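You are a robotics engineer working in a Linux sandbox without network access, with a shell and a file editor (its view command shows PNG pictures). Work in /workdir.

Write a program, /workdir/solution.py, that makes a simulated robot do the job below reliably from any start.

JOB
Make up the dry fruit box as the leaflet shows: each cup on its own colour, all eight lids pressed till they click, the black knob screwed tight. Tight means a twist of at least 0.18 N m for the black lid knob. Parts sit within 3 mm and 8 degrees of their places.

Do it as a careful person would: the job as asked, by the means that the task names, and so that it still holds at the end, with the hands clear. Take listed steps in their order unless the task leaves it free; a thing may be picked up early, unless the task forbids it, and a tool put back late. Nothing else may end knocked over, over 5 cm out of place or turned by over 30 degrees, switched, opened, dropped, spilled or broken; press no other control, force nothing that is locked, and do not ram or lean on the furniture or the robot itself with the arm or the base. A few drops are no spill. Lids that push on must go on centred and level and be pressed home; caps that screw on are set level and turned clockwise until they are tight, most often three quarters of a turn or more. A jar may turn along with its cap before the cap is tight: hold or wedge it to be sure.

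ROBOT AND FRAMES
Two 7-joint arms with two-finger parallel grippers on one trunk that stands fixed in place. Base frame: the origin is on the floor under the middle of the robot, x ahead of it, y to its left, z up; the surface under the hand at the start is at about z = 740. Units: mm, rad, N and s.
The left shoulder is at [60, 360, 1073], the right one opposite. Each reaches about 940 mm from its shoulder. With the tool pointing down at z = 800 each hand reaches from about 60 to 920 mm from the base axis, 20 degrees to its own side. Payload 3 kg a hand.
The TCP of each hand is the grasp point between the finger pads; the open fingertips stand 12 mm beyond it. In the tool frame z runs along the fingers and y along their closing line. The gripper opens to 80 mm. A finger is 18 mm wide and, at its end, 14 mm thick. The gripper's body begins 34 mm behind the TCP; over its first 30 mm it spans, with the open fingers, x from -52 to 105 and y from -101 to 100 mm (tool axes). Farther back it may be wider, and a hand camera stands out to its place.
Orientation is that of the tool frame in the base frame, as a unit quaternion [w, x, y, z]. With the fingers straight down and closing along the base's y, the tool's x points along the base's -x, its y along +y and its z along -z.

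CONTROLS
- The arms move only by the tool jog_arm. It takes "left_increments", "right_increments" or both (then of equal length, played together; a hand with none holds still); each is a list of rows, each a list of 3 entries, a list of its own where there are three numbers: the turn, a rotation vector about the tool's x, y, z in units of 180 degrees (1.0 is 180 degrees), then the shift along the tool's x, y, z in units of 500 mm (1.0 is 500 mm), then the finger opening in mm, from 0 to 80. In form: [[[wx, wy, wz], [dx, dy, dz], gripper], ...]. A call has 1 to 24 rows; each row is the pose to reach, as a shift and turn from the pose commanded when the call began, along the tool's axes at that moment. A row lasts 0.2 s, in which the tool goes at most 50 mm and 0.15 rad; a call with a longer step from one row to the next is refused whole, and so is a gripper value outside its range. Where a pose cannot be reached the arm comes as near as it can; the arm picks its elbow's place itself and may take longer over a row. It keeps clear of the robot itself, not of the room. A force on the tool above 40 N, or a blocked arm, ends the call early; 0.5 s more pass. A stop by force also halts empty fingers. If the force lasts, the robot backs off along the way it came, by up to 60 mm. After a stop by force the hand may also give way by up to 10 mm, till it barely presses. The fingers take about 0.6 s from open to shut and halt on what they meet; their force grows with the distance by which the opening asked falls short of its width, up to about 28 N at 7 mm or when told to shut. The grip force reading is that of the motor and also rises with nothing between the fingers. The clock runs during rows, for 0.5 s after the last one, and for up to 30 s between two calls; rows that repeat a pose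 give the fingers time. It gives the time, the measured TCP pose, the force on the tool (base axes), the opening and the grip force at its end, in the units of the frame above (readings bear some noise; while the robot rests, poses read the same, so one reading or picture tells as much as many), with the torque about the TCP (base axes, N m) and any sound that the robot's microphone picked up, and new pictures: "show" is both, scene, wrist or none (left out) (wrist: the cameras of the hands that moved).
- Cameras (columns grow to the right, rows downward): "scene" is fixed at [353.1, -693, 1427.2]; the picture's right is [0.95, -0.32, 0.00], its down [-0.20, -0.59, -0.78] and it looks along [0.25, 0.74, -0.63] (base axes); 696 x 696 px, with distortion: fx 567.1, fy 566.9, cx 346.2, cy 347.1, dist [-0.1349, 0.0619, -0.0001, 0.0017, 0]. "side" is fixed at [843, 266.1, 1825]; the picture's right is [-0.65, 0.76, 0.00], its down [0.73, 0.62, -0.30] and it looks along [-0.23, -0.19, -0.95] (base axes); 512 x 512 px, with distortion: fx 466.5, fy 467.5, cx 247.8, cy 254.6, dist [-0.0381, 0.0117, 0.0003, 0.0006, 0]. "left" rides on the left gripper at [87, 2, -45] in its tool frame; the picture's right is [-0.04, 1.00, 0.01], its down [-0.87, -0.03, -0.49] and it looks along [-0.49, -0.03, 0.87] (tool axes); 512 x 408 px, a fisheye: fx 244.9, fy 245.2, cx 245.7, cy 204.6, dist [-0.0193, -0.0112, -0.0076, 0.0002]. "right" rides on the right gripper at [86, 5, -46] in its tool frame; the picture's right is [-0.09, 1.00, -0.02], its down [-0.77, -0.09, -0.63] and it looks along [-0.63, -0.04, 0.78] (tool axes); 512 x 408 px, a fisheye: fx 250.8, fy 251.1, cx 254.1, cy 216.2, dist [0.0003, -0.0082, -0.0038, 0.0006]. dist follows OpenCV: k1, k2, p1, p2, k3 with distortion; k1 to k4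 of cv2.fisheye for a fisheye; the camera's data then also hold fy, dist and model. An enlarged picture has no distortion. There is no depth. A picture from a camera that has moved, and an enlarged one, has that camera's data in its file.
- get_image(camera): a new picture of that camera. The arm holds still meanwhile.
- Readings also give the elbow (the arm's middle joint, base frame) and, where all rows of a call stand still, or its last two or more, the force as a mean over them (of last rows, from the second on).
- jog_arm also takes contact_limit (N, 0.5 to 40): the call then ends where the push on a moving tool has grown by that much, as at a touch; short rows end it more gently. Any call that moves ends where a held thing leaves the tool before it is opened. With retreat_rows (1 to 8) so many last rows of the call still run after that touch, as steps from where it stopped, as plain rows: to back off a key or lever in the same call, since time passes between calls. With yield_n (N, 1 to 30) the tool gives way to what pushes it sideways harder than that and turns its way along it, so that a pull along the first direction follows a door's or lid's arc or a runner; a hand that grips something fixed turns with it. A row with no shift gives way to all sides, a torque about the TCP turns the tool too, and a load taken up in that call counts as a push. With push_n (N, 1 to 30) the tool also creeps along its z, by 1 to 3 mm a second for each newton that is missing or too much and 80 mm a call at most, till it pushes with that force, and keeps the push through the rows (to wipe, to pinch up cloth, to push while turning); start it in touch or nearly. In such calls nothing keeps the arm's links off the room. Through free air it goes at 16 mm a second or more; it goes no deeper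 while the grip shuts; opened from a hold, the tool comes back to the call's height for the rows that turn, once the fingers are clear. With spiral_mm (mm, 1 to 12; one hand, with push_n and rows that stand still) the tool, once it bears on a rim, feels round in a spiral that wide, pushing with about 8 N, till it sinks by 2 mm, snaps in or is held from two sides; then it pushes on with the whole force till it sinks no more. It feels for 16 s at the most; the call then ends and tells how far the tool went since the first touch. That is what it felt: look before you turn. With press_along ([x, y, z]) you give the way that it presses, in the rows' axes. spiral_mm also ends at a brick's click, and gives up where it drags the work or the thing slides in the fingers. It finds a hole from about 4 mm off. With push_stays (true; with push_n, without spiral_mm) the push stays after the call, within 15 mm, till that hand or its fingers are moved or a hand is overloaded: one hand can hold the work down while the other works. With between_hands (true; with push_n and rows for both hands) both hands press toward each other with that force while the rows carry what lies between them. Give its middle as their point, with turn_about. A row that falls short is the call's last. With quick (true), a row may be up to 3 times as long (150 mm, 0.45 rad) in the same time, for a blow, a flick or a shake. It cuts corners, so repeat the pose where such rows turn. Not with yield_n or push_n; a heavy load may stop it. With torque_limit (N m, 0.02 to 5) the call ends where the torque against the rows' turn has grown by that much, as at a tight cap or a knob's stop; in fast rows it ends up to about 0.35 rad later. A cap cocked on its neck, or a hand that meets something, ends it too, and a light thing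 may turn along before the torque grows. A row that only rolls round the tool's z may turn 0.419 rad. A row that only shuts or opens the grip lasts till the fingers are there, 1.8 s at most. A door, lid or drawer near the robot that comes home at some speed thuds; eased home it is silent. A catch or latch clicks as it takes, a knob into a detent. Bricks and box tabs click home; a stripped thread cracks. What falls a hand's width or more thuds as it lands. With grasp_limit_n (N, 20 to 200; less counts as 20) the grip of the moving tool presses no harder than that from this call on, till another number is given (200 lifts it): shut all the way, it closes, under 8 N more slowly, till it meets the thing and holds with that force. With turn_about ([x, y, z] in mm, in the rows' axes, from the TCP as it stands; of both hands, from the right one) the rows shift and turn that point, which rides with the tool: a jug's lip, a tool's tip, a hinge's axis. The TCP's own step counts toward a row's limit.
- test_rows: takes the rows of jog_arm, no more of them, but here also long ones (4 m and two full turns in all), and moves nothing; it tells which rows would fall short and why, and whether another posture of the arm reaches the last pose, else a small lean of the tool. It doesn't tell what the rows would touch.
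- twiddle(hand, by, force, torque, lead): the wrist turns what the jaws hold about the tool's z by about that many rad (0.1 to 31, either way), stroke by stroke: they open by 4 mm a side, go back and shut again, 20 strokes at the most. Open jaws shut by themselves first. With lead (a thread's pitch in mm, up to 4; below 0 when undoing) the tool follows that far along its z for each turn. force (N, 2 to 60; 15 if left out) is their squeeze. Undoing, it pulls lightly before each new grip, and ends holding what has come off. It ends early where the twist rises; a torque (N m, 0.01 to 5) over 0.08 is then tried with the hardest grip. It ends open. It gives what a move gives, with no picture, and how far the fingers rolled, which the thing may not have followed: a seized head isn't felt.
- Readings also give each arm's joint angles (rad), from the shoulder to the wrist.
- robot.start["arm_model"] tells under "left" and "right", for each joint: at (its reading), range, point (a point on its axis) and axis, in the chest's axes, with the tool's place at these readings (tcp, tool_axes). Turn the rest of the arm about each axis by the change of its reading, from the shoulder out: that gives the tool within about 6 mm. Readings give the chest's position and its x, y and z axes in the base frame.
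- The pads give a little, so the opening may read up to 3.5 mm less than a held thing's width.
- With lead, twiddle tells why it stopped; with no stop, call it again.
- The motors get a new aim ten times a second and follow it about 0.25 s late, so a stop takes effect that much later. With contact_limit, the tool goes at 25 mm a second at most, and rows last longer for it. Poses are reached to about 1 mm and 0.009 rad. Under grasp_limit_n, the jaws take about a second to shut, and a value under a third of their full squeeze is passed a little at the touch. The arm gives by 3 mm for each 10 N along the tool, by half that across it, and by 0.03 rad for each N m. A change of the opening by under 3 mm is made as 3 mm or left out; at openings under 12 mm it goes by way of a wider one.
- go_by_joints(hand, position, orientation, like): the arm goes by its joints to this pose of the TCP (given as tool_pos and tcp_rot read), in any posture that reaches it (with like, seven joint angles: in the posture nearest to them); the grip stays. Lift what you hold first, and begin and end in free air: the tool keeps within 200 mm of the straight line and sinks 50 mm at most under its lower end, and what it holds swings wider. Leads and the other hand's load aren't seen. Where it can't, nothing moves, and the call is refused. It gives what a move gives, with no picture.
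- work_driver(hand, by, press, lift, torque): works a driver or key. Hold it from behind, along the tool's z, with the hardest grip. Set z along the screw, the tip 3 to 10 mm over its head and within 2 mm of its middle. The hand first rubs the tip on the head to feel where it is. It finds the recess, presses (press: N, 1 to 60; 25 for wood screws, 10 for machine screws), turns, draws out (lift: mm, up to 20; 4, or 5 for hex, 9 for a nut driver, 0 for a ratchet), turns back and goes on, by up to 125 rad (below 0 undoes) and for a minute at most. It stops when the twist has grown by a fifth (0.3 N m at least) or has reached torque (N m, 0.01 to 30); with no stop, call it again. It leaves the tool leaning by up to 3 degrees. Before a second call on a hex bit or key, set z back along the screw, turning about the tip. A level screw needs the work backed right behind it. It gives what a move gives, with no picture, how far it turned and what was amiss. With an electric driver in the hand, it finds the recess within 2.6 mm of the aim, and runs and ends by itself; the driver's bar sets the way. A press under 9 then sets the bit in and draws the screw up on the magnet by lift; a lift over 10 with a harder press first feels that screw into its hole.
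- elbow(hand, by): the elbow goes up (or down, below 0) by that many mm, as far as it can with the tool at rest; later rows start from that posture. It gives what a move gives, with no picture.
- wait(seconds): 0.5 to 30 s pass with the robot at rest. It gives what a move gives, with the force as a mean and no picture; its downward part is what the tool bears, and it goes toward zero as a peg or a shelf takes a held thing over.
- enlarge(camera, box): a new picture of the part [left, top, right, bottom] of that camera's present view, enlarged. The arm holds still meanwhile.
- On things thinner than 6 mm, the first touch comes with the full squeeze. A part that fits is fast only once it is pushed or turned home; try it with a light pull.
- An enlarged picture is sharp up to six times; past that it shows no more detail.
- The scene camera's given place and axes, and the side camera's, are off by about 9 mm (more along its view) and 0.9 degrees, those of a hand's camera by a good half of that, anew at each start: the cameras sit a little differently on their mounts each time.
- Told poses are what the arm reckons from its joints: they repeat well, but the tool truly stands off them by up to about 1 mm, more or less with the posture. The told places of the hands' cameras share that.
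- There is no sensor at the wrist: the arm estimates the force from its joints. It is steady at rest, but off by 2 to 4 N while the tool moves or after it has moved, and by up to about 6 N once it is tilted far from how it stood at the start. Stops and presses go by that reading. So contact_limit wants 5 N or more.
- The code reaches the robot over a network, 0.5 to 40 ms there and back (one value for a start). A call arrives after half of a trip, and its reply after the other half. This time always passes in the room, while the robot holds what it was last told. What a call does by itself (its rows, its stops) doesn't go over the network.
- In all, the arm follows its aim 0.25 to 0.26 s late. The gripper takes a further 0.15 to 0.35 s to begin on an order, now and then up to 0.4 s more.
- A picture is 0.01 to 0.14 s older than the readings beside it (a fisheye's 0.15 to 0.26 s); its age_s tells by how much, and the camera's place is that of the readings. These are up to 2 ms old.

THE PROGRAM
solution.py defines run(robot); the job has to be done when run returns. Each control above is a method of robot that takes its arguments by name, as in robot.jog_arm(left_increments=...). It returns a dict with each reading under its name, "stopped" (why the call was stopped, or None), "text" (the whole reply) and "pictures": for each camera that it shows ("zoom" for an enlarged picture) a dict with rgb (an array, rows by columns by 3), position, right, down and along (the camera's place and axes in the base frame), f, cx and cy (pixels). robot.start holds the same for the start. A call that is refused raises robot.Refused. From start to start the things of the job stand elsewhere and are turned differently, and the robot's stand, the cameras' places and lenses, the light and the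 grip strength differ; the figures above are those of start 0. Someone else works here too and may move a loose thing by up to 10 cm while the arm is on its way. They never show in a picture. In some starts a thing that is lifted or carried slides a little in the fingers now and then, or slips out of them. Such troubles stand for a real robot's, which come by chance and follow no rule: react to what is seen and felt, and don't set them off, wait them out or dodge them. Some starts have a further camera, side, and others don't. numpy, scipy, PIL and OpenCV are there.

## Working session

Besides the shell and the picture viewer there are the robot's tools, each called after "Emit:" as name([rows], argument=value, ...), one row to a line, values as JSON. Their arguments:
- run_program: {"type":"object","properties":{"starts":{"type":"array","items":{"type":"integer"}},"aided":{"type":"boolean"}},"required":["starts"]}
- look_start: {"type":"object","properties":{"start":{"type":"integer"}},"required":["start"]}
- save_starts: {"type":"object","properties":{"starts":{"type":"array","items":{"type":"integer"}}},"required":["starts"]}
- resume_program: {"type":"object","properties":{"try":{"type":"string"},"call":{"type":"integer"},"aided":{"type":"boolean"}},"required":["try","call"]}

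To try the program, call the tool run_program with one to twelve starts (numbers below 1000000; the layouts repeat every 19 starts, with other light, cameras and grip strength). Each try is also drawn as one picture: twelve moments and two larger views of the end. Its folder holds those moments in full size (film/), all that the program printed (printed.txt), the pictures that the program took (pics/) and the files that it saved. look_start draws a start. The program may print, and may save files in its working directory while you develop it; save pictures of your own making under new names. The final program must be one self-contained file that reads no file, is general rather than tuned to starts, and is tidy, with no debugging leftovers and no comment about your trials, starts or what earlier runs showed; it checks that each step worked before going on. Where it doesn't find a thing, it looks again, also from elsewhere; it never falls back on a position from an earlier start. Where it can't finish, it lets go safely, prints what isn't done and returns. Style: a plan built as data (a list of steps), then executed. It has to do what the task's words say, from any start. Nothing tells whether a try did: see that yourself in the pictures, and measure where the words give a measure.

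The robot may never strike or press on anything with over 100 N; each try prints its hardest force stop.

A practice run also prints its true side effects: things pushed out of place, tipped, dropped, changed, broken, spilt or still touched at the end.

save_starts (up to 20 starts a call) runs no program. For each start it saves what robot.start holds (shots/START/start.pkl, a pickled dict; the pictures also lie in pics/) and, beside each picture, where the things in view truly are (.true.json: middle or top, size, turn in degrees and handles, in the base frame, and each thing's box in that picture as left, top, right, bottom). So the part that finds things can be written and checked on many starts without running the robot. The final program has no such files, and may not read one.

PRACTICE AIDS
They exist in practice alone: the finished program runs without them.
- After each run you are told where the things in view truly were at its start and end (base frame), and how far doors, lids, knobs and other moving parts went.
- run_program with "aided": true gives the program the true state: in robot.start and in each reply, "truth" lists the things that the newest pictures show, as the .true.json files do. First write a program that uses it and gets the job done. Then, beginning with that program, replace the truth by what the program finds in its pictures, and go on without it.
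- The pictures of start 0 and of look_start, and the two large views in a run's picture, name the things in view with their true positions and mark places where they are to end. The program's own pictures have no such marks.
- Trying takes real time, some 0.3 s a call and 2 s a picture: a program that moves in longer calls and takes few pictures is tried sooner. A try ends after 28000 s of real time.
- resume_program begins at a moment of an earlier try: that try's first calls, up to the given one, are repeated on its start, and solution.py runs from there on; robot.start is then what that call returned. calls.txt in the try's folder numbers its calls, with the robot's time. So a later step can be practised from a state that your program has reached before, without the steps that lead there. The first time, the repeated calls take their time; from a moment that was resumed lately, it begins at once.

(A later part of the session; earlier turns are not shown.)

```bash
cd /workdir; cat src/f_bench.py
```

```text
# ---------------------------------------------------------------- finding things

def spot_seats(view, centre, half):
    """Finds the ring of coloured seats: a score of up to 7, each seat's middle, and its colour."""
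    step = 3.
    rgb, points, seen = view.plan(centre, half, step)
    tints = likeness(rgb) * seen
    discs = np.array([cv2.blur(tint, (9, 9)) for tint in tints])
    best = (-1.,)
    for yaw, size in itertools.product(np.linspace(-np.pi / 6, np.pi / 6, 12, endpoint=False), (.88, .94, 1., 1.07)):
        cells = np.round(size * SEATS @ rot(UP * yaw).T / step).astype(int)
        under = np.array([np.roll(discs, (-j, -i), (1, 2)) for i, j, _ in cells])
        score = np.minimum(under.max(0).sum(0), under.max(1).sum(0))
        j, i = np.unravel_index(score.argmax(), score.shape)
        if score[j, i] > best[0]:
            best = score[j, i], points[j, i] + cells * step, under[:, :, j, i]
    score, middles, table = best
    colours = linear_sum_assignment(-np.log(table + 1e-3))[1]
    for middle, colour in zip(middles, colours):
        for _ in range(3):
            weights = tints[colour] ** 2 * (np.linalg.norm(points - middle, axis=-1) < 27)
            middle += np.tensordot(weights, points - middle, 2) / (weights.sum() + 1e-3)
    return score, middles, [COLOURS[colour] for colour in colours]


def disc_mean(image, radius):
    size = 2 * int(round(radius)) + 1
    kernel = cv2.getStructuringElement(cv2.MORPH_ELLIPSE, (size, size)).astype(np.float32)
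    return cv2.filter2D(np.asarray(image, np.float32), -1, kernel / kernel.sum())


def blackness(rgb):
    return np.clip((26 - np.ptp(rgb, axis=-1)) / 14, 0, 1) * np.clip((125 - rgb.max(-1)) / 50, 0, 1)


def ring_score(rgb, seen, radii):
    """For each pixel, the share of the rings round it (radii in pixels) on which an edge lies."""
    dy, dx = np.gradient(rgb, axis=(0, 1))
    power = (dx ** 2 + dy ** 2).sum(-1) + 1e-6
    score = np.zeros(seen.shape, np.float32)
    angles = turns(32)[:16]
    for angle in angles:
        c, s = np.cos(angle), np.sin(angle)
        along = ((c * dx + s * dy) ** 2).sum(-1)
        edge = cv2.dilate((seen * (along / power) ** 4 * along / (along + 25)).astype(np.float32), np.ones((2, 2)))
        for radius in (*radii, *-np.array(radii)):
            score += np.roll(edge, (round(radius * s), round(radius * c)), (0, 1))
    return score / (2 * len(radii) * len(angles))


def tint_round(thing, view, radius, height):
    ring = radius * heading(turns(40)) + UP * height
    return np.median(sample(view.smooth, view.project(carried(thing.T, ring * thing.scale))[None])[0], 0)


def tint_of(thing, view):
    """The colour of the thing's upper side."""
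    if thing.kind == "knob":
        return tint_round(thing, view, 9, 23)
    if thing.fallen:
        lying = np.sin(thing.tilt)
        return tint_round(thing.moved(UP * girth(thing) * lying), view, 5, 17 * lying)
    return tint_round(thing, view, *np.mean(thing.shape.rings[:2], 0)[2:])


def right_way_round(cup, view):
    """A fallen cup has the same outline either way round, but its bottom is plain and its top is not."""
    facing = cup if cup.axis @ (view.T[:3, 3] - cup.point(17)) > 0 else cup.tumbled_to(-cup.axis)
    rim, inside = (tint_round(facing, view, radius, 33.5) for radius in (23.5, 14))
    print('    mouth', round(norm(rim - inside) / norm(rim), 2), round(facing.axis @ unit(view.T[:3, 3] - facing.hub), 2))  #dev
    return facing if norm(rim - inside) > .2 * norm(rim) else facing.tumbled_to(-facing.axis)


def unlike(rgb, colour):
    """How far a tint is from a named colour; under 1 it may pass for it."""
    hue, saturation, value = hsv(rgb)
    if colour == "white":
        return saturation / .3 + (value < .38)
    return np.hypot(hue_gap(hue, colour) / 1.8, .25 / max(saturation, .01))


class Bench:
    """What is known of the box, the loose parts and their surroundings."""

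    GOOD = {"cup": .68, "lid": .68, "cover": .6, "collar": .58, "knob": .8}

    def __init__(self, arms, wanted):
        self.arms = arms
        self.box = None
        self.board = 755.       # the height of the board that the parts lie on; a guess till the box is measured
        self.frame = None       # the box's first pose, which tells how the board lies
        self.seat_colours = []
        self.done = []          # (kind, seat) of the parts that are in their places
        self.loose = []
        self.wanted = Counter(wanted)
        self.area, self.back = None, np.inf

    @property
    def scale(self):
        return self.box.scale

    def part(self, kind, T):
        return Thing(kind, KINDS[kind].shape, T, self.scale)

    def place_of(self, kind, seat):
        """A part as it sits when it is in its place."""
        foot = SEATS[self.seat_colours.index(seat) if seat else 0] + UP * KINDS[kind].level
        return replace(self.part(kind, pose(carried(self.box.T, foot * self.scale))), colour=seat if kind == "cup" else "")

    def on_board(self, thing):
        return thing.moved(UP * (self.board - lowest(thing)))

    def in_place(self, thing, seat):
        off = thing.foot - self.place_of(thing.kind, seat).foot
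        return norm(off[:2]) < 4.5 and abs(off[2]) < 4 and thing.tilt < .1

    @property
    def fitted(self):
        return [self.place_of(*part) for part in self.done]

    @property
    def level_parts(self):
        """The loose parts that stand on the board."""
        return [thing for thing in self.loose if thing.tilt < .01 and thing.foot[2] > self.board - 5]

    @property
    def covered(self):
        return ("cover", "") in self.done

    @property
    def filled_box(self):
        filling = [next((kind for kind in ("lid", "cup") if (kind, seat) in self.done), None) for seat in self.seat_colours]
        return replace(self.box, shape=box_shape(filling, self.covered))

    def use(self, arm):
        for other in self.arms:
            if other is not arm:
                other.park()
        return arm

    def nearest_arms(self, point):
        return sorted(self.arms, key=lambda arm: norm(arm.shoulder - point))

    def viewpoints(self, arm, target, distances, slants, rays=(.45,)):
        """Reachable poses from which the hand's camera has the target in view."""
        for distance, slant, ray, yaw in itertools.product(distances, slants, rays, turns(12)):
            for side in turns(8 if slant else 1):
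                back = UP * np.cos(slant) + heading(side) * np.sin(slant)
                axes = tool_axes(yaw)
                axes = rot(swing(axes @ [-np.sin(ray), 0, np.cos(ray)], -back)) @ axes
                T = pose(target + distance * back - axes @ arm.mount[:3, 3], axes)
                ahead, _, above = T[:3, 3] - target
                if axes[2, 2] < -.82 and above > 140 + 2 * max(ahead, 0) and arm.strain(T) < .6:
                    yield T

    def look_down(self, target, height, radius=165.):
        """An enlarged picture of a place from as straight above it as an arm can get."""
        for slant, arm in itertools.product((0., .2, .4, .6), self.nearest_arms(target)):
            poses = list(self.viewpoints(arm, target, [height], [slant]))
            if poses:
                goal = min(poses, key=lambda T: arm.strain(T) + .2 * abs(arm.posture(T)[1] - arm.roll))
                self.use(arm).move(at_height(arm.aim, max(arm.aim[2, 3], self.board + 150)), goal, opening=WIDE, rest=1)
                return arm.look(target, radius) if radius else arm.look()
        raise Trouble("no arm can look at a place that it has to see")

    # -- the box and the cameras

    def read_seats(self):
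        """The seats' middles and colours, as seen from right above, where the box's wall hides none of them."""
        for x, y in ((640, 90), (640, -150), (620, 300), (480, 0), (780, 0)):
            target = np.array([x, y, self.board])
            for radius, half in ((None, 330), (150, 160)):
                score, middles, colours = spot_seats(self.look_down(target, 400, radius), target, half)
                print('box score', score)  #dev
                if score < 4.2:
                    break
                target = middles.mean(0)
            else:
                return middles, colours
        raise Trouble("the box is not to be seen")

    def find_box(self):
        middles, self.seat_colours = self.read_seats()
        x, y, _ = middles[1] - middles[4]
        guess = Thing("box", Shape(box_shape([None] * 7).rings[1:], mouth=(BOX_RADIUS - 3, BOX_RIM)),
                      pose(middles.mean(0), rot(UP * np.arctan2(y, x))), 1.)
        self.box = guess
        sights = {arm: self.circle_box(arm) for arm in self.arms}
        slack = leeway(20, 15, turn=.2 * UP, scale=.08, mount=1)
        fits = [fit(guess, views, slack, (5, 4, 3, 2, 1.5, 1), marks) for views, marks in sights.values()]
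        print([(f.foot.round(1), round(f.scale, 4), round(f.match, 2)) for f in fits])  #dev
        if min(box.match for box in fits) < .5:
            raise Trouble("the pictures of the box do not agree")
        scale, z = np.mean([(box.scale, box.foot[2]) for box in fits], 0)
        for box, (views, _) in zip(fits, sights.values()):
            agreed = replace(box, T=at_height(box.T, z), scale=scale)
            self.box = fit(agreed, views, leeway(5, turn=.05 * UP, mount=1), (4, 3, 2, 1, 1))
            print(self.box.foot, self.box.match, views[0].arm.mount_error[:3, 3])  #dev
        self.board, self.frame = z - BOX_FLOOR * scale, self.box.T

    def track_box(self, view, others=()):
        """Measures the box anew, with what it holds by now; tells whether it was seen."""
        box = self.filled_box
        others = [replace(box, T=T) for T in (*others, *(box.T @ pose(0, rot(UP * yaw)) for yaw in (-.1, -.05, .05, .1)))]
        seen = settle(box, view, leeway(10, 1.5, turn=.1 * UP), others)
        print('track box', (seen.foot - box.foot).round(1), round(np.degrees(bearing(seen.T[:, 0]) - bearing(box.T[:, 0])), 1), round(seen.match, 2))  #dev
        if seen.match > .5 and abs(seen.foot[2] - BOX_FLOOR - self.board) < 5:
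            self.box = seen
        return self.box is seen

    def refind_box(self):
        """Looks for the box from above, where it is no longer seen at its place."""
        for offset in ([0, 0, 0], [-60, 90, 0], [-60, -90, 0]):
            view = self.look_down(self.box.point(BOX_RIM) + offset, 340, 200)
            rgb, points, seen = view.plan(self.box.point(BOX_RIM), 260, 2.)
            score = ring_score(rgb, seen, [(81 if self.covered else BOX_RADIUS) * self.scale / 2])
            peaks = score == cv2.dilate(score, np.ones((11, 11)))
            middles = points[peaks][np.argsort(-score[peaks])[:4]] - UP * BOX_RIM * self.scale
            yaws = np.linspace(-.5, .5, 21)
            if self.track_box(view, [pose(foot, self.box.T[:3, :3] @ rot(UP * yaw)) for foot in middles for yaw in yaws]):
                self.track_box(view)
                return
        raise Trouble("the box is not to be seen")

    def circle_box(self, arm):
        """Pictures of the box from poses as unlike as can be, which tell how the camera is mounted."""
        centre = self.box.foot
        poses = list(self.viewpoints(arm, centre, (205, 270, 370), (0, .28, .55), (.15, .6)))
        if len(poses) < 6:
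            raise Trouble("an arm cannot look into the box")
        traits = np.array([[*T[:3, 0], *3 * T[:3, 2], norm((T @ arm.mount)[:3, 3] - centre) / 80] for T in poses])
        chosen = [int(traits[:, -1].argmin())]
        while len(chosen) < 6:
            chosen.append(int(np.linalg.norm(traits[:, None] - traits[chosen], axis=-1).min(1).argmax()))
        views, marks = [], []
        for T in sorted((poses[i] for i in chosen), key=lambda T: -arm.posture(T)[1]):
            self.use(arm).move(T, rest=1)
            view = arm.look(centre + UP * 15, 115)
            score, middles, colours = spot_seats(view, centre, 150)
            print('cal', round(score, 1), round(norm(view.T[:3, 3] - centre)))  #dev
            if score > 4.2:
                seats = SEATS[[self.seat_colours.index(colour) for colour in colours]]
                views.append(view)
                marks += [(view, seats, view.project(middles), np.tile(normal, (7, 1))) for normal in np.eye(2)]
        if len(views) < 4:
            raise Trouble("the box is hidden from a hand's camera")
        return views, marks

    # -- the loose parts

    def candidates(self, kind, view, centre, half, colour=""):
        """Guesses at things on the level plane round centre, the likeliest first; with a colour, at a cup that fell over."""
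        step, rings = 2., KINDS[kind].shape.rings
        hub = UP * rings[0][3] * self.scale
        rgb, points, seen = view.plan(centre + hub, half, step)
        radii = [ring[2] * self.scale / step for ring in rings[:2]]
        if kind == "knob" or colour:
            blot = (likeness(rgb)[COLOURS.index(colour)] if colour else blackness(rgb)) * seen
            score = disc_mean(blot, .8 * radii[0]) - .8 * disc_mean(blot, 2 * radii[1]) + .15
        else:
            score = ring_score(rgb, seen, radii)
            if kind == "collar":
                score *= np.clip(5 * disc_mean(likeness(rgb)[COLOURS.index("yellow")], radii[0]), 0, 1)
        score = cv2.GaussianBlur(score, (0, 0), .8)
        peaks = (score == cv2.dilate(score, np.ones((15, 15)))) & (score > .36)
        guess = replace(self.part(kind, pose(-hub)), colour=colour)
        guess = guess.tumbled_to(heading(0.)).moved(hub / 2) if colour else guess
        return [guess.moved(point) for point in points[peaks][np.argsort(-score[peaks])]]

    def examine(self, guess, view):
        """The thing as this view shows it near the guess, or None if it is not there."""
        if self.in_box(guess.hub):
            view = view.past(self.filled_box)
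        if guess.kind == "knob" or guess.fallen:
            others, slack, reach = map(guess.tumbled_to, [UP, -UP] + leanings(1.45, 18)), leeway(15, 8, .3, .3), 12.
        else:
            others, slack, reach = map(guess.turned_to, [UP] + leanings(.22, 8) + leanings(.45, 8)), leeway(15, 6, .4), 8.
        others = [*others, *guess.along_sight(view, (-8, -4, 4, 8))]
        thing = settle(guess, view, slack, others, reach)
        upended = [thing.turned_to(-UP), *guess.turned_to(-UP).along_sight(view, (0, -10, -20))]
        level = settle(thing.turned_to(UP), view, leeway(15, 6), upended * (guess.kind == "knob"), 5.)
        if level.match > thing.match - (.15 if thing.tilt * girth(thing) < 3 else .03):
            thing = level
        if thing.kind == "cup" and thing.fallen:
            thing = right_way_round(thing, view)
        thing.tint = tint = tint_of(thing, view)
        colours = ["yellow"] if thing.kind == "collar" else [thing.colour] if thing.colour else COLOURS
        looks_right = {"knob": blackness(tint) > .3, "lid": hsv(tint)[1] < .45 or self.in_box(thing.hub),
                       "cover": True}.get(thing.kind, any(unlike(tint, colour) < 1 for colour in colours))
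        floor = -4 if self.in_box(thing.hub) else -BOARD - (18 if thing.shape.smooth else 8)
        lies_low = floor < lowest(thing) - self.board < (90 if self.in_box(thing.hub, girth(thing)) else 10)
        rim = view.project(thing.hub + girth(thing) * heading(turns(12)))
        whole = view.holds(rim).mean() > (.4 if thing.kind == "cover" else .9)
        print('    ex', thing.kind, thing.colour, thing.foot.round(1), round(np.degrees(thing.tilt)), round(thing.match, 2), tint.round(), looks_right, lies_low, whole)  #dev
        return thing if thing.match > self.GOOD[thing.kind] and looks_right and lies_low and whole else None

    def in_box(self, point, margin=5.):
        return norm((point - self.box.foot)[:2]) < BOX_RADIUS * self.scale + margin

    def on_table(self, point):
        ahead, aside, _ = carried(np.linalg.inv(self.frame), point)
        return ahead < 300 and abs(aside) < 680 and not self.in_box(point)

    def scan(self, view, centre, half):
        """Looks for parts on the table; of those seen now and before, the clearest are kept."""
        found = list(self.loose)
        for kind in ("cover", "cup", "lid", "collar", "knob"):
            misses = 0
            for guess in self.candidates(kind, view, np.array([*centre[:2], self.board - 3]), half):
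                sure = [thing for thing in found if thing.match > .88]
                enough = kind != "cup" and sum(thing.kind == kind for thing in sure) >= self.wanted[guess.part]
                if misses < 8 and self.on_table(guess.hub) and not enough and not overlaps(guess, sure):
                    thing = self.examine(guess, view.arm.look(guess.hub, 45) if kind == "knob" else view)
                    found += [thing] if thing else []
                    misses += not thing
        self.loose = []
        for thing in sorted(found, key=lambda thing: -thing.match - girth(thing) / 100):
            if (thing.kind == "cup" or thing.part in self.lacking()) and not overlaps(thing, self.loose):
                self.loose.append(thing)
        self.name_cups()

    def name_cups(self):
        """Shares out the wanted colours among the loose cups, so that a colour cast cannot swap two of them."""
        cups = [thing for thing in self.loose if thing.kind == "cup"]
        colours = [colour for kind, colour in self.wanted if kind == "cup"]
        gaps = np.array([unlike(cup.tint, colour) for cup in cups for colour in colours]).reshape(len(cups), len(colours))
        costs = np.where(gaps < 1, gaps ** 2 - 3 * np.array([cup.match for cup in cups])[:, None], 9)
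        self.loose = [thing for thing in self.loose if thing not in cups]
        for i, j in zip(*linear_sum_assignment(costs)):
            if gaps[i, j] < 1:
                cups[i].colour = colours[j]
                self.loose.append(cups[i])

    def search_fallen(self, view, centre, half):
        """Takes a closer look at each patch that has a lost cup's colour."""
        for colour in [colour for kind, colour in self.lacking() if kind == "cup"]:
            guesses = [guess for guess in self.candidates("cup", view, np.array([*centre[:2], self.board]), half, colour)
                       if not overlaps(guess, self.loose) and self.depth(guess.hub) < self.back + 60]
            seen = filter(None, (self.examine(guess, view.arm.look(guess.point(17), 60)) for guess in guesses[:4]))
            self.loose += sorted(seen, key=lambda thing: -thing.match)[:1]

    def search_box(self):
        """Looks for lost parts that have fallen into the box or onto it."""
        view = self.look_down(self.box.point(BOX_RIM), 230, 135)
        for kind, colour in self.lacking():
            known = [thing.hub for thing in self.fitted if thing.kind == kind]

            def is_new(thing):
                return all(norm(thing.along_sight(view, [hub[2] - thing.hub[2]])[0].hub - hub) >= 8 for hub in known)

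            levels = [self.candidates(kind, view, self.box.point(z), 140 + KINDS[kind].bulk[0][0]) for z in range(0, 80, 11)]
            guesses = [guess for level in levels for guess in list(filter(is_new, level))[:4]]
            seen = [self.examine(replace(guess, colour=colour), view) for guess in guesses]
            seen = [thing for thing in seen if thing and is_new(thing) and thing.match > self.GOOD[kind] + .08]
            self.loose += sorted(seen, key=lambda thing: -thing.match)[:1]

    def lacking(self):
        return self.wanted - Counter(thing.part for thing in self.loose)

    def survey(self, near=None, least=0, height=340):
        """Looks over the table, from more and more places while a wanted thing is not found."""
        places = [(-30, y) for y in (-330, -120, 120, 350)]
        places += [(x, y) for y in (480, 240, 0, -240, -480, -640) for x in (-160, 70)]
        targets = [carried(self.frame, [x, y, 0]) for x, y in places]
        if near is not None:
            targets = [np.array([*near[:2], self.board])] + sorted(targets, key=lambda target: norm(target - near))
        for count, target in enumerate(targets):
            if count < least or self.lacking():
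                with suppress(Trouble):
                    view = self.look_down(target, height)
                    self.scan(view, target, 280)
                    if not least:
                        self.search_fallen(view, target, 280)
                    if count == least and self.lacking():
                        self.search_box()

    def true_up(self, arm):
        """Finds the wrist's axis in its camera's view, by rolling the hand over a part."""
        things = [self.on_board(thing) for thing in self.level_parts if thing.kind in ("cup", "lid")]
        things.sort(key=lambda thing: abs(norm(thing.foot - arm.shoulder) - 600) + 2 * self.depth(thing.foot))
        for thing in things[:4]:
            views, marks = [], []
            for roll, height in ((1.2, 165), (1.2, 95), (-.1, 95), (-1.4, 95), (-2.7, 95), (-1.9, 165)):
                axes = tool_axes(bearing(thing.foot - arm.shoulder) + arm.sign * roll)
                self.travel(arm, pose([*thing.foot[:2], self.board + height], axes))
                view = arm.look(thing.hub, 48)
                seen = settle(thing, view, leeway(15, 6))
                print('roll', seen.foot.round(1), round(seen.match, 2))  #dev
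                if seen.match < .65:
                    break
                views.append(view)
                marks.append(find_edges(seen, view, 1.)[0])
            else:
                before = arm.mount_error
                seen = fit(thing, views, leeway(5, .3, mount=.5), (1.2, 1), marks)
                print('trued', seen.foot.round(1), round(seen.match, 2), arm.mount_error[:3, 3].round(1), [fit(seen, [v], leeway(15, 6)).foot.round(1).tolist() for v in views])  #dev
                if seen.match > .65:
                    return
                arm.mount_error = before
        raise Trouble("the pictures from a hand do not agree")

    # -- room to move

    def mark_out(self):
        """Notes where the board surely is, and the line behind which the leaflet and other things stand."""
        rim = self.box.foot + 80 * heading(turns(12))
        self.area = cv2.convexHull(np.vstack([rim, *(thing.foot for thing in self.level_parts)])[:, :2].astype(np.float32))
        self.back = BOX_RADIUS + 25
        for thing in self.loose:
            self.make_room(thing)

    def make_room(self, thing):
        """Where a part lies, the leaflet is not; one that is off the board may lie right against it."""
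        self.back = max(self.back, self.depth(thing.hub) + girth(thing) + (15 if lowest(thing) > self.board - 6 else 2))

    def depth(self, points):
        """How far behind the box's first place the points lie."""
        return (points - self.frame[:3, 3]) @ self.frame[:3, 0]

    def backdrop(self, points):
        """How high the leaflet may stand at these places."""
        return self.board - BOARD + (self.depth(points) - self.back) / .6

    def travel(self, arm, goal, held=None):
        """Takes the hand to a pose, over all that stands on the table but no higher than it has to."""
        points = np.vstack(hand_points(arm.width))
        if held:
            points = np.vstack([points, carried(np.linalg.inv(arm.T), underside(held))])
        top = self.box.foot[2] + self.scale * (BOX_RIM + (28 if self.covered else 0))
        path = [arm.aim] + arm.between(arm.aim, goal, 30 if held else 44, .13)
        heights = []
        for T in path:
            room = carried(T, points)
            over_box = np.linalg.norm((room - self.box.foot)[:, :2], axis=1) < BOX_RADIUS * self.scale + 25
            floor = np.maximum(np.where(over_box, top, self.board + 36), self.backdrop(room)) + 12
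            heights.append(T[2, 3] + np.max(floor - room[:, 2]))
        heights = maximum_filter1d(heights, 3)
        heights = np.minimum(np.maximum.accumulate(heights), np.maximum.accumulate(heights[::-1])[::-1])
        if not held:
            heights = np.maximum(heights, [T[2, 3] for T in path])
        reply = self.use(arm).move(*map(at_height, path, heights), goal, opening=None if held else WIDE, rest=1)
        if reply["stopped"] or norm((arm.T - goal)[:3, 3]) > 8:
            raise Trouble(f"the {arm.side} hand did not get to where it was sent: {reply['stopped'] or 'out of reach'}")
```

```bash
cd /workdir; cat src/h_job.py
```

```text
# ---------------------------------------------------------------- the job

@dataclass(frozen=True)
class Step:
    kind: str           # the part
    seat: str           # the colour of the seat that it belongs to
    finish: str         # how it is made fast: the name of a method of Job

    @property
    def part(self):
        return self.kind, self.seat if self.kind == "cup" else ""

    @property
    def loose_fit(self):
        return self.finish in ("set_in", "slip_on")

    def __str__(self):
        return {"cup": f"{self.seat} cup", "lid": f"lid of the {self.seat} cup", "cover": "window lid"}.get(self.kind, self.kind)


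LEAFLET = (("red",), ("blue", "yellow"), ("purple", "orange"), ("white", "green"))
PLAN = [Step(kind, seat, finish) for seats in LEAFLET
        for kind, finish in (("cup", "set_in"), ("lid", "click_on")) for seat in seats]
PLAN += [Step("cover", "", "click_on"), Step("collar", "", "slip_on"), Step("knob", "", "screw_on")]

BASES = {"lid": "cup", "collar": "cover", "knob": "collar"}     # what each part goes on
TIGHT = .18     # N m


def brought(thing, goal):
    """The least motion that takes the thing to the goal's place and axis."""
    return pose(goal.foot, rot(swing(thing.axis, goal.axis))) @ pose(-thing.foot)


@contextmanager
def noting_snag(thing, stance):
    """After a trouble, the thing is next taken along another line."""
    try:
        yield
    except Trouble:
        thing.snags += (stance.T[:3, 1],)
        raise


class Job:
    ATTEMPTS = 9

    def __init__(self, robot):
        self.robot = robot
        self.arms = [Arm(robot, side) for side in ("left", "right")]
        self.bench = Bench(self.arms, [step.part for step in PLAN])
        self.arm = None
        self.box_lost = False
        self.load = None        # the thing in the fingers, placed in the tool frame
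        self.felt = None        # the last step whose part was felt or heard to go home

    @property
    def held(self):
        return replace(self.load, T=self.arm.T @ self.load.T)

    @property
    def holding(self):
        return bool(self.load) and self.arm.width > KINDS[self.load.kind].width * self.load.scale - 7 and self.arm.squeeze > 8

    def prepare(self):
        bench = self.bench
        self.persist("finding the box", bench.find_box)
        bench.survey(least=4)
        bench.mark_out()
        for t in bench.loose: print('FOUND', t.kind, t.colour, t.foot.round(1), round(np.degrees(t.tilt)), round(t.match, 2))  #dev
        print('LACK', bench.lacking())  #dev
        for arm in self.arms:
            self.persist(f"truing up the {arm.side} camera", bench.true_up, arm)

    def sight(self, step):
        """Measures anew what the part is to go on, from the hand that holds the part; gives its place."""
        bench, arm = self.bench, self.arm
        view = arm.look() if step.kind == "cover" or bench.covered else arm.look(bench.box.point(20), 110)
        if not bench.track_box(view if step.kind == "cover" else view.past(as_block(self.held))):
            self.box_lost = True
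            raise Trouble("the box is not where it was")
        if step.kind in BASES:
            base = bench.place_of(BASES[step.kind], step.seat)
            view = arm.look(base.hub, 42 if step.kind == "lid" else 28).past(as_block(self.held), bench.filled_box)
            seen = settle(base, view, leeway(10, 1.5), reach=4.)
            print('sight', base.kind, (seen.foot - base.foot).round(1), round(seen.match, 2))  #dev
            if seen.match > .55:
                bench.box = bench.box.moved(seen.foot - base.foot)
        return bench.place_of(step.kind, step.seat)

    # -- taking

    def choose(self, step):
        """Of the things that would do, the one nearest to the box that has given the least trouble."""
        bench = self.bench
        bench.loose = [thing for thing in bench.loose if len(thing.snags) < 6]
        for height in (280, 390):
            if not any(thing.part == step.part for thing in bench.loose):
                bench.survey(height=height)
        things = [thing for thing in bench.loose if thing.part == step.part]
        if not things:
            raise DeadEnd(f"the {step} is not to be seen")
        return min(things, key=lambda thing: (len(thing.snags) // 2, norm(thing.foot - bench.box.foot)))

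    def hover(self, thing, goal):
        """Brings a hand over the thing, and looks; gives the route for the thing as it is seen from there."""
        bench = self.bench
        for _ in range(4):
            bench.make_room(thing)
            route = Planner(bench, thing).route(goal)
            if route.cost > AWKWARD or thing.snags:
                route = Planner(bench, thing, thorough=True).route(goal)
            if route.cost == np.inf:
                thing.snags += (UP, UP)
                raise Trouble("no hand can get at it")
            print('route', route.arm.side, round(route.cost, 1), 'final' if route.put.thing is goal else route.put.thing.foot.round(), 'gaps', round(route.take.gap, 1), round(route.put.gap, 1), route.grip.pitch, route.grip.shift, route.grip.short)  #dev
            self.arm = route.arm
            with noting_snag(thing, route.take):
                bench.travel(self.arm, shifted(route.take.T, HOVER * way_out(route.take.T)))
            seen = bench.examine(thing, self.arm.look(thing.hub, girth(thing) + 24))
            if not seen:
                bench.loose.remove(thing)
                bench.survey(thing.hub)
                raise Trouble("it is no longer where it was")
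            motion = brought(thing, seen)
            close = norm(seen.hub - thing.hub) < 7 and norm(seen.axis - thing.axis) < .08
            thing.T = seen.T
            if close:
                route.take.T = motion @ route.take.T
                return route
        raise Trouble("the pictures of it do not agree")

    def take(self, thing, stance):
        arm, width = self.arm, KINDS[thing.kind].width * thing.scale
        out = way_out(stance.T)
        top = underside(thing)[:, 2].max() if thing.fallen else thing.point(KINDS[thing.kind].bulk[-1][1])[2]
        if self.bench.in_box(thing.hub, girth(thing) + 25):
            top = max(top, self.bench.box.point(BOX_RIM)[2])
        depth = top - carried(stance.T, hand_points(width)[0])[:, 2].min() + 4 + girth(thing) * .3 * (thing.tilt > .1)
        arm.move(shifted(stance.T, depth * out), opening=width + 8 + 2 * np.clip(stance.gap - 2.5, -1.5, 4), step=20, rest=2)
        for limit in (7, 8):
            touched = arm.move(stance.T, step=5, contact_limit=limit)["stopped"]
            if norm((arm.T - stance.T)[:3, 3]) <= (2 if touched else 5):
                break
        else:
            raise Trouble("the fingers " + ("met something on their way down" if touched else "did not reach it"))
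        arm.move(arm.aim, opening=width - 9, rest=4)
        print('grip', round(arm.width - width, 1), (arm.T - stance.T)[:3, 3].round(1))  #dev
        if not -6.5 < arm.width - width < 2.5:
            raise Trouble("the fingers did not close on it")
        load = replace(thing, T=np.linalg.inv(arm.T) @ thing.T, snags=())
        load = load.turned_to(unit(load.axis * [1, 0, 1]))      # the pads square it and centre it
        self.load = load.moved(load.foot * [0, -1, 0])
        self.bench.loose.remove(thing)
        if arm.move(shifted(arm.aim, 24 * out), step=8)["stopped"] or not self.holding:
            raise Trouble("it did not come up with the hand")

    def check_grip(self):
        """Measures how the part sits in the fingers, which press a thin cup oval."""
        arm, held, across = self.arm, self.held, self.load.T[1, :3]
        give = max(0, 1 - (arm.width + .7) / (2 * girth(held))) * (held.kind == "cup")
        squash = pose(0, np.eye(3) - give * np.outer(across, across))
        held.T = held.T @ squash
        view = arm.look() if held.kind == "cover" else arm.look(held.hub, girth(held) + 16)
        slid = [held.moved(-UP * drop) for drop in range(2, 15, 2)]
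        kept = settle(held, view, leeway(3, 6), slid, reach=2.)
        axes = [rot(arm.T[:3, 1] * angle) @ held.axis for angle in (-.3, -.15, .15, .3)]
        free = settle(kept, view, leeway(3, 6, turn=.2 * arm.T[:3, 1]), map(kept.turned_to, axes), reach=4.)
        print('in hand', (kept.foot - held.foot).round(1), round(kept.match, 2), np.degrees(swing(held.axis, free.axis) @ arm.T[:3, :3]).round(1), round(free.match, 2), 'foot', carried(np.linalg.inv(arm.T), kept.foot).round(1))  #dev
        seen = free if free.match > kept.match + .08 and norm(free.axis - kept.axis) * girth(held) > .9 else kept
        if seen.match < .65:
            askew = settle(held, view, leeway(3, 6, .3), map(held.turned_to, leanings(.15, 8) + leanings(.3, 8)), reach=4.)
            print('askew', round(np.degrees(askew.tilt)), round(askew.match, 2))  #dev
            seen = askew if askew.match > .82 else seen
        if seen.match < (.68 if held.shape.smooth else .45):
            raise Trouble("it does not sit in the fingers as it should")
        self.load = replace(seen, T=np.linalg.inv(arm.T) @ seen.T @ np.linalg.inv(squash))

    def let_go(self, spare=8.):
        """Opens the fingers and draws the hand back; gives the thing as it was left."""
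        arm, thing = self.arm, self.held
        arm.move(arm.aim, opening=KINDS[thing.kind].width * thing.scale + spare, rest=4)
        self.load = None
        out = way_out(arm.aim)
        arm.move(shifted(arm.aim, 8 * out), shifted(arm.aim, 20 * out), shifted(arm.aim, HOVER * out), step=22)
        arm.move(arm.aim, opening=WIDE)
        return thing

    def lower(self, goal, start, beyond=1.):
        """Lowers the part to the goal, slowly from start mm above it; gives how far it stayed short."""
        arm, bench = self.arm, self.bench
        T = brought(self.held, goal) @ arm.T
        entry = max(start + 4, bench.box.point(BOX_RIM)[2] + 5 - goal.foot[2] if bench.in_box(goal.hub) else 0)
        arm.move(at_height(T, max(arm.aim[2, 3], T[2, 3] + entry)), shifted(T, UP * entry), step=15, rest=1)
        for height, step, limit in ((start, 5, 8), (-beyond, 2, 6), (-beyond, 1.5, 9)):
            if self.holding and self.held.foot[2] - goal.foot[2] > height + 2.5:
                T = shifted(arm.aim, goal.foot - self.held.foot)
                arm.move(at_height(T, arm.aim[2, 3] - .5), shifted(T, UP * height), step=step, contact_limit=limit)
                print('lower', (self.held.foot - goal.foot).round(1))  #dev
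        if not self.holding:
            raise Trouble("it left the fingers")
        return self.held.foot[2] - goal.foot[2]

    def fetch(self, thing, step):
        """Ends with the thing in the fingers, over its place."""
        for _ in range(5):
            goal = self.bench.place_of(step.kind, step.seat)
            route = self.hover(thing, goal)
            with noting_snag(thing, route.take):
                self.take(thing, route.take)
            final = route.put.thing is goal
            rise = {"cup": 72, "lid": 55, "cover": 30, "collar": 50, "knob": 40}[step.kind] if final else 48
            self.bench.travel(self.arm, shifted(route.put.T, UP * rise * self.bench.scale), self.held)
            self.check_grip()
            if final:
                return
            place = replace(thing, T=route.put.T @ np.linalg.inv(route.take.T) @ thing.T)
            self.lower(self.bench.on_board(place) if thing.fallen else route.put.thing, 6, 2.5)
            thing = self.let_go()
            self.bench.loose.append(thing)
        raise Trouble("it cannot be brought to its place")

    # -- making parts fast

    def press(self, force, rows, **options):
        arm = self.arm
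        return arm.play([arm.aim] * rows, push_n=force, press_along=(-arm.aim[2, :3]).round(3).tolist(), **options)

    def set_in(self, goal):
        short = self.lower(goal, 15)
        if short > 16:
            raise Trouble("something is in its way")
        if short > 3.5:
            self.press(6, 4, spiral_mm=3)
            print('pressed', (self.held.foot - goal.foot).round(1))  #dev
        self.let_go(3.)

    def click_on(self, goal):
        clicks = self.arm.clicks
        if self.lower(goal, 12) < 12:
            for options in ({}, {"spiral_mm": 3}):
                self.press(28, 12, **options)
                print('pressed', (self.held.foot - goal.foot).round(1))  #dev
                if self.arm.clicks > clicks and (options or self.held.foot[2] < goal.foot[2] + 2):
                    self.let_go()
                    return
        raise Trouble("it did not click")

    def slip_on(self, goal):
        if self.lower(goal, 25) > 3:
            self.press(8, 6, spiral_mm=3)
            print('pressed', (self.held.foot - goal.foot).round(1))  #dev
        if self.held.foot[2] > goal.foot[2] + 10:
            raise Trouble("it does not go over the stud")
        self.let_go()

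    def screw_on(self, goal):
        arm = self.arm
        arm.wind_back(2.8)
        if self.lower(goal, THREAD + 8, 0) > THREAD + 5:
            raise Trouble("it does not sit on the stud")
        arm.turn(2.8, push_n=4)
        for _ in range(8):
            if arm.twiddle(by=25, force=20, torque=.07, lead=LEAD)["stopped"] and self.tighten():
                self.let_go()
                return
        arm.twiddle(by=-31, force=60, lead=-LEAD)
        raise Trouble("it does not get tight")

    def tighten(self):
        """Turns the knob on in short steps, pushing so that the box stays; tells whether the twist was enough."""
        arm = self.arm
        arm.wind_back(2.)
        idle = np.mean([arm.turn(.08) for _ in range(8)])
        arm.move(arm.aim, opening=0, rest=6)
        if not self.holding:
            raise Trouble("it is no longer between the fingers")
        twists = []
        while len(twists) < 3 or len(twists) < 14 and np.mean(twists[-3:]) < 1.5 * TIGHT:
            twists.append(arm.turn(.08, push_n=8) - idle)
        twist = np.mean(twists[-3 if len(twists) < 14 else -8:])
        print('twists', round(idle, 2), np.round(twists, 2))  #dev
        print(f"knob: twist {twist:.2f} N m")
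        return twist > 1.1 * TIGHT

    # -- doing a step, and doing it again

    def attempt(self, step):
        bench = self.bench
        thing = self.choose(step)
        if (step.loose_fit or step is self.felt) and bench.in_place(thing, step.seat):
            bench.loose.remove(thing)
        else:
            self.fetch(thing, step)
            getattr(self, step.finish)(self.sight(step))
            self.felt = step
            self.confirm(step)
        bench.done.append((step.kind, step.seat))
        bench.wanted -= Counter([step.part])

    def confirm(self, step):
        """Looks whether the part that the hand has just left is in its place."""
        bench = self.bench
        goal = bench.place_of(step.kind, step.seat)
        view = self.arm.look() if step.kind == "cover" else self.arm.look(goal.hub, girth(goal) + 20)
        view = view.past(bench.filled_box)
        seen = settle(goal, view, leeway(6, .5))
        free = settle(seen, view, leeway(6, 4, .2), [goal.turned_to(axis).moved(UP * 4) for axis in leanings(.18, 12)])
        print('PLACED', step, (seen.foot - goal.foot).round(1), round(seen.match, 2), 'free', round(np.degrees(free.tilt)), round(free.foot[2] - goal.foot[2]), round(free.match, 2))  #dev
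        if free.match > seen.match + .12:
            seen = free
        if seen.match > .55 and not step.loose_fit:
            return
        if not bench.track_box(self.arm.look().past(as_block(seen))):
            bench.refind_box()
        if seen.match < .55 or not bench.in_place(seen, step.seat):
            bench.loose += [replace(seen, tint=tint_of(seen, view))] * (seen.match > .6)
            bench.survey(goal.hub)
            raise Trouble("it does not sit in its place")

    def put_down(self):
        """Leaves what the hand holds on a free part of the board."""
        arm, bench = self.arm, self.bench
        arm.move(shifted(arm.aim, UP * 30), step=10)
        for place, yaw in itertools.product(Planner(bench, self.held).resting_places(), (0, .8, -.8)):
            T = pose(place.foot, rot(UP * yaw)) @ pose(-self.held.foot) @ arm.T
            if self.holding and arm.strain(T) < 3:
                bench.travel(arm, shifted(T, UP * (50 + self.held.foot[2] - lowest(self.held))), self.held)
                self.lower(bench.on_board(self.held), 15, 15)
                bench.loose.append(self.let_go())
                return

    def recover(self):
        """Frees the hand after a trouble, and looks for what has been lost."""
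        arm, bench = self.arm, self.bench
        if self.holding:
            with suppress(Trouble, self.robot.Refused):
                self.put_down()
        if self.holding:
            arm.move(at_height(arm.aim, bench.board), step=5, contact_limit=7)
        if arm:
            lost, self.load = self.load, None
            arm.move(arm.aim, opening=arm.width + 8 * (arm.squeeze > 8), rest=3)
            arm.move(shifted(arm.aim, way_out(arm.aim) * 40), step=15)
            where = arm.T[:3, 3]
            if self.box_lost:
                self.box_lost = False
                bench.refind_box()
            if lost:
                bench.survey(where)

    def persist(self, name, action, *arguments):
        for _ in range(self.ATTEMPTS):
            try:
                return action(*arguments)
            except (Trouble, self.robot.Refused) as trouble:
                print(f"{name}: {trouble}")
                print('TROUBLE', name, trouble)  #dev
                with suppress(Trouble):
                    self.recover()
        raise DeadEnd(f"{name} failed {self.ATTEMPTS} times")


def run(robot):
    job, steps = Job(robot), list(PLAN)
    try:
        job.prepare()
        while steps:
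            print('STEP', steps[0])  #dev
            job.persist(steps[0], job.attempt, steps[0])
            steps.pop(0)
        print("The box is made up.")
    except (DeadEnd, Trouble, robot.Refused) as trouble:
        print(f"Stopped: {trouble}. Not done: {', '.join(map(str, steps))}.")
    for arm in job.arms:
        with suppress(robot.Refused):
            arm.park()
```

```bash
cd /workdir; cat dev/b1.py; tail -40 runs/034_start60004/calls.txt | cut -c1-260; python3 - <<'EOF'
from PIL import Image
import glob
fs=sorted(glob.glob('runs/034_start60004/pics/*zoom.png'))[-8:]
ims=[Image.open(f).convert('RGB') for f in fs]
print([(f,i.size) for f,i in zip(fs,ims)])
W=Image.new('RGB',(4*400,2*400))
for k,i in enumerate(ims):
    i.thumbnail((400,400)); W.paste(i,((k%4)*400,(k//4)*400))
W.save('/tmp/m.png')
EOF
```

```text
import sys,glob,json,cv2,numpy as np,types,re
sys.path.insert(0,'/workdir')
import solution as S
def view(f):
    p=json.load(open(f[:-4]+'.json')); p['rgb']=cv2.imread(f)[...,::-1].copy()
    arm=types.SimpleNamespace(width=80,mount_error=np.eye(4))
    return S.View(p,arm)
if __name__=='__main__':
    np.set_printoptions(precision=2,suppress=True,linewidth=200)
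    print(S.COLOURS)
    for f in sorted(glob.glob('runs/026_start2013/pics/0[0-5]*_[lr]*.png'))[2:]:
        v=view(f); t=np.array([*v.T[:2,3],750.])
        sc,m,c=S.spot_seats(v,t,330)
        px=[np.median(S.sample(v.smooth,v.project(mm+np.random.uniform(-10,10,(1,60,3))*[1,1,0]))[0],0) for mm in m]
        o=[c.index(k) for k in S.COLOURS]
        px=np.array(px)[o]
        h,s,val=S.hsv(px)
        print(f[-13:],round(sc,2),m.mean(0)[:2].round(),np.diag(S.likeness(px)),h.round(),s,val)
238 434.9 s enlarge
239 436.7 s jog_arm
240 437.8 s jog_arm
241 443.4 s jog_arm
242 443.4 s enlarge
243 445.3 s jog_arm
244 445.3 s enlarge
245 447.0 s jog_arm
246 448.1 s jog_arm
247 453.6 s jog_arm
248 453.6 s enlarge
249 455.6 s jog_arm
250 455.7 s enlarge
251 457.4 s jog_arm
252 458.5 s jog_arm
253 463.8 s jog_arm
254 463.9 s enlarge
255 465.7 s jog_arm
256 465.8 s enlarge
257 467.5 s jog_arm
258 468.6 s jog_arm
259 474.1 s jog_arm
260 474.1 s enlarge
261 476.0 s jog_arm
262 476.0 s enlarge
263 477.7 s jog_arm
264 478.9 s jog_arm
265 483.9 s jog_arm
266 484.0 s enlarge
267 485.8 s jog_arm
268 485.8 s enlarge
269 487.6 s jog_arm
270 488.7 s jog_arm
271 493.8 s jog_arm
272 493.8 s enlarge
273 495.9 s jog_arm
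274 495.9 s enlarge
275 497.6 s jog_arm
276 498.7 s jog_arm
277 502.6 s jog_arm
[('runs/034_start60004/pics/294_zoom.png', (512, 512)), ('runs/034_start60004/pics/296_zoom.png', (512, 512)), ('runs/034_start60004/pics/300_zoom.png', (512, 512)), ('runs/034_start60004/pics/302_zoom.png', (512, 512)), ('runs/034_start60004/pics/307_zoom.png', (512, 512)), ('runs/034_start60004/pics/309_zoom.png', (512, 512)), ('runs/034_start60004/pics/313_zoom.png', (512, 512)), ('runs/034_start60004/pics/315_zoom.png', (512, 512))]
```

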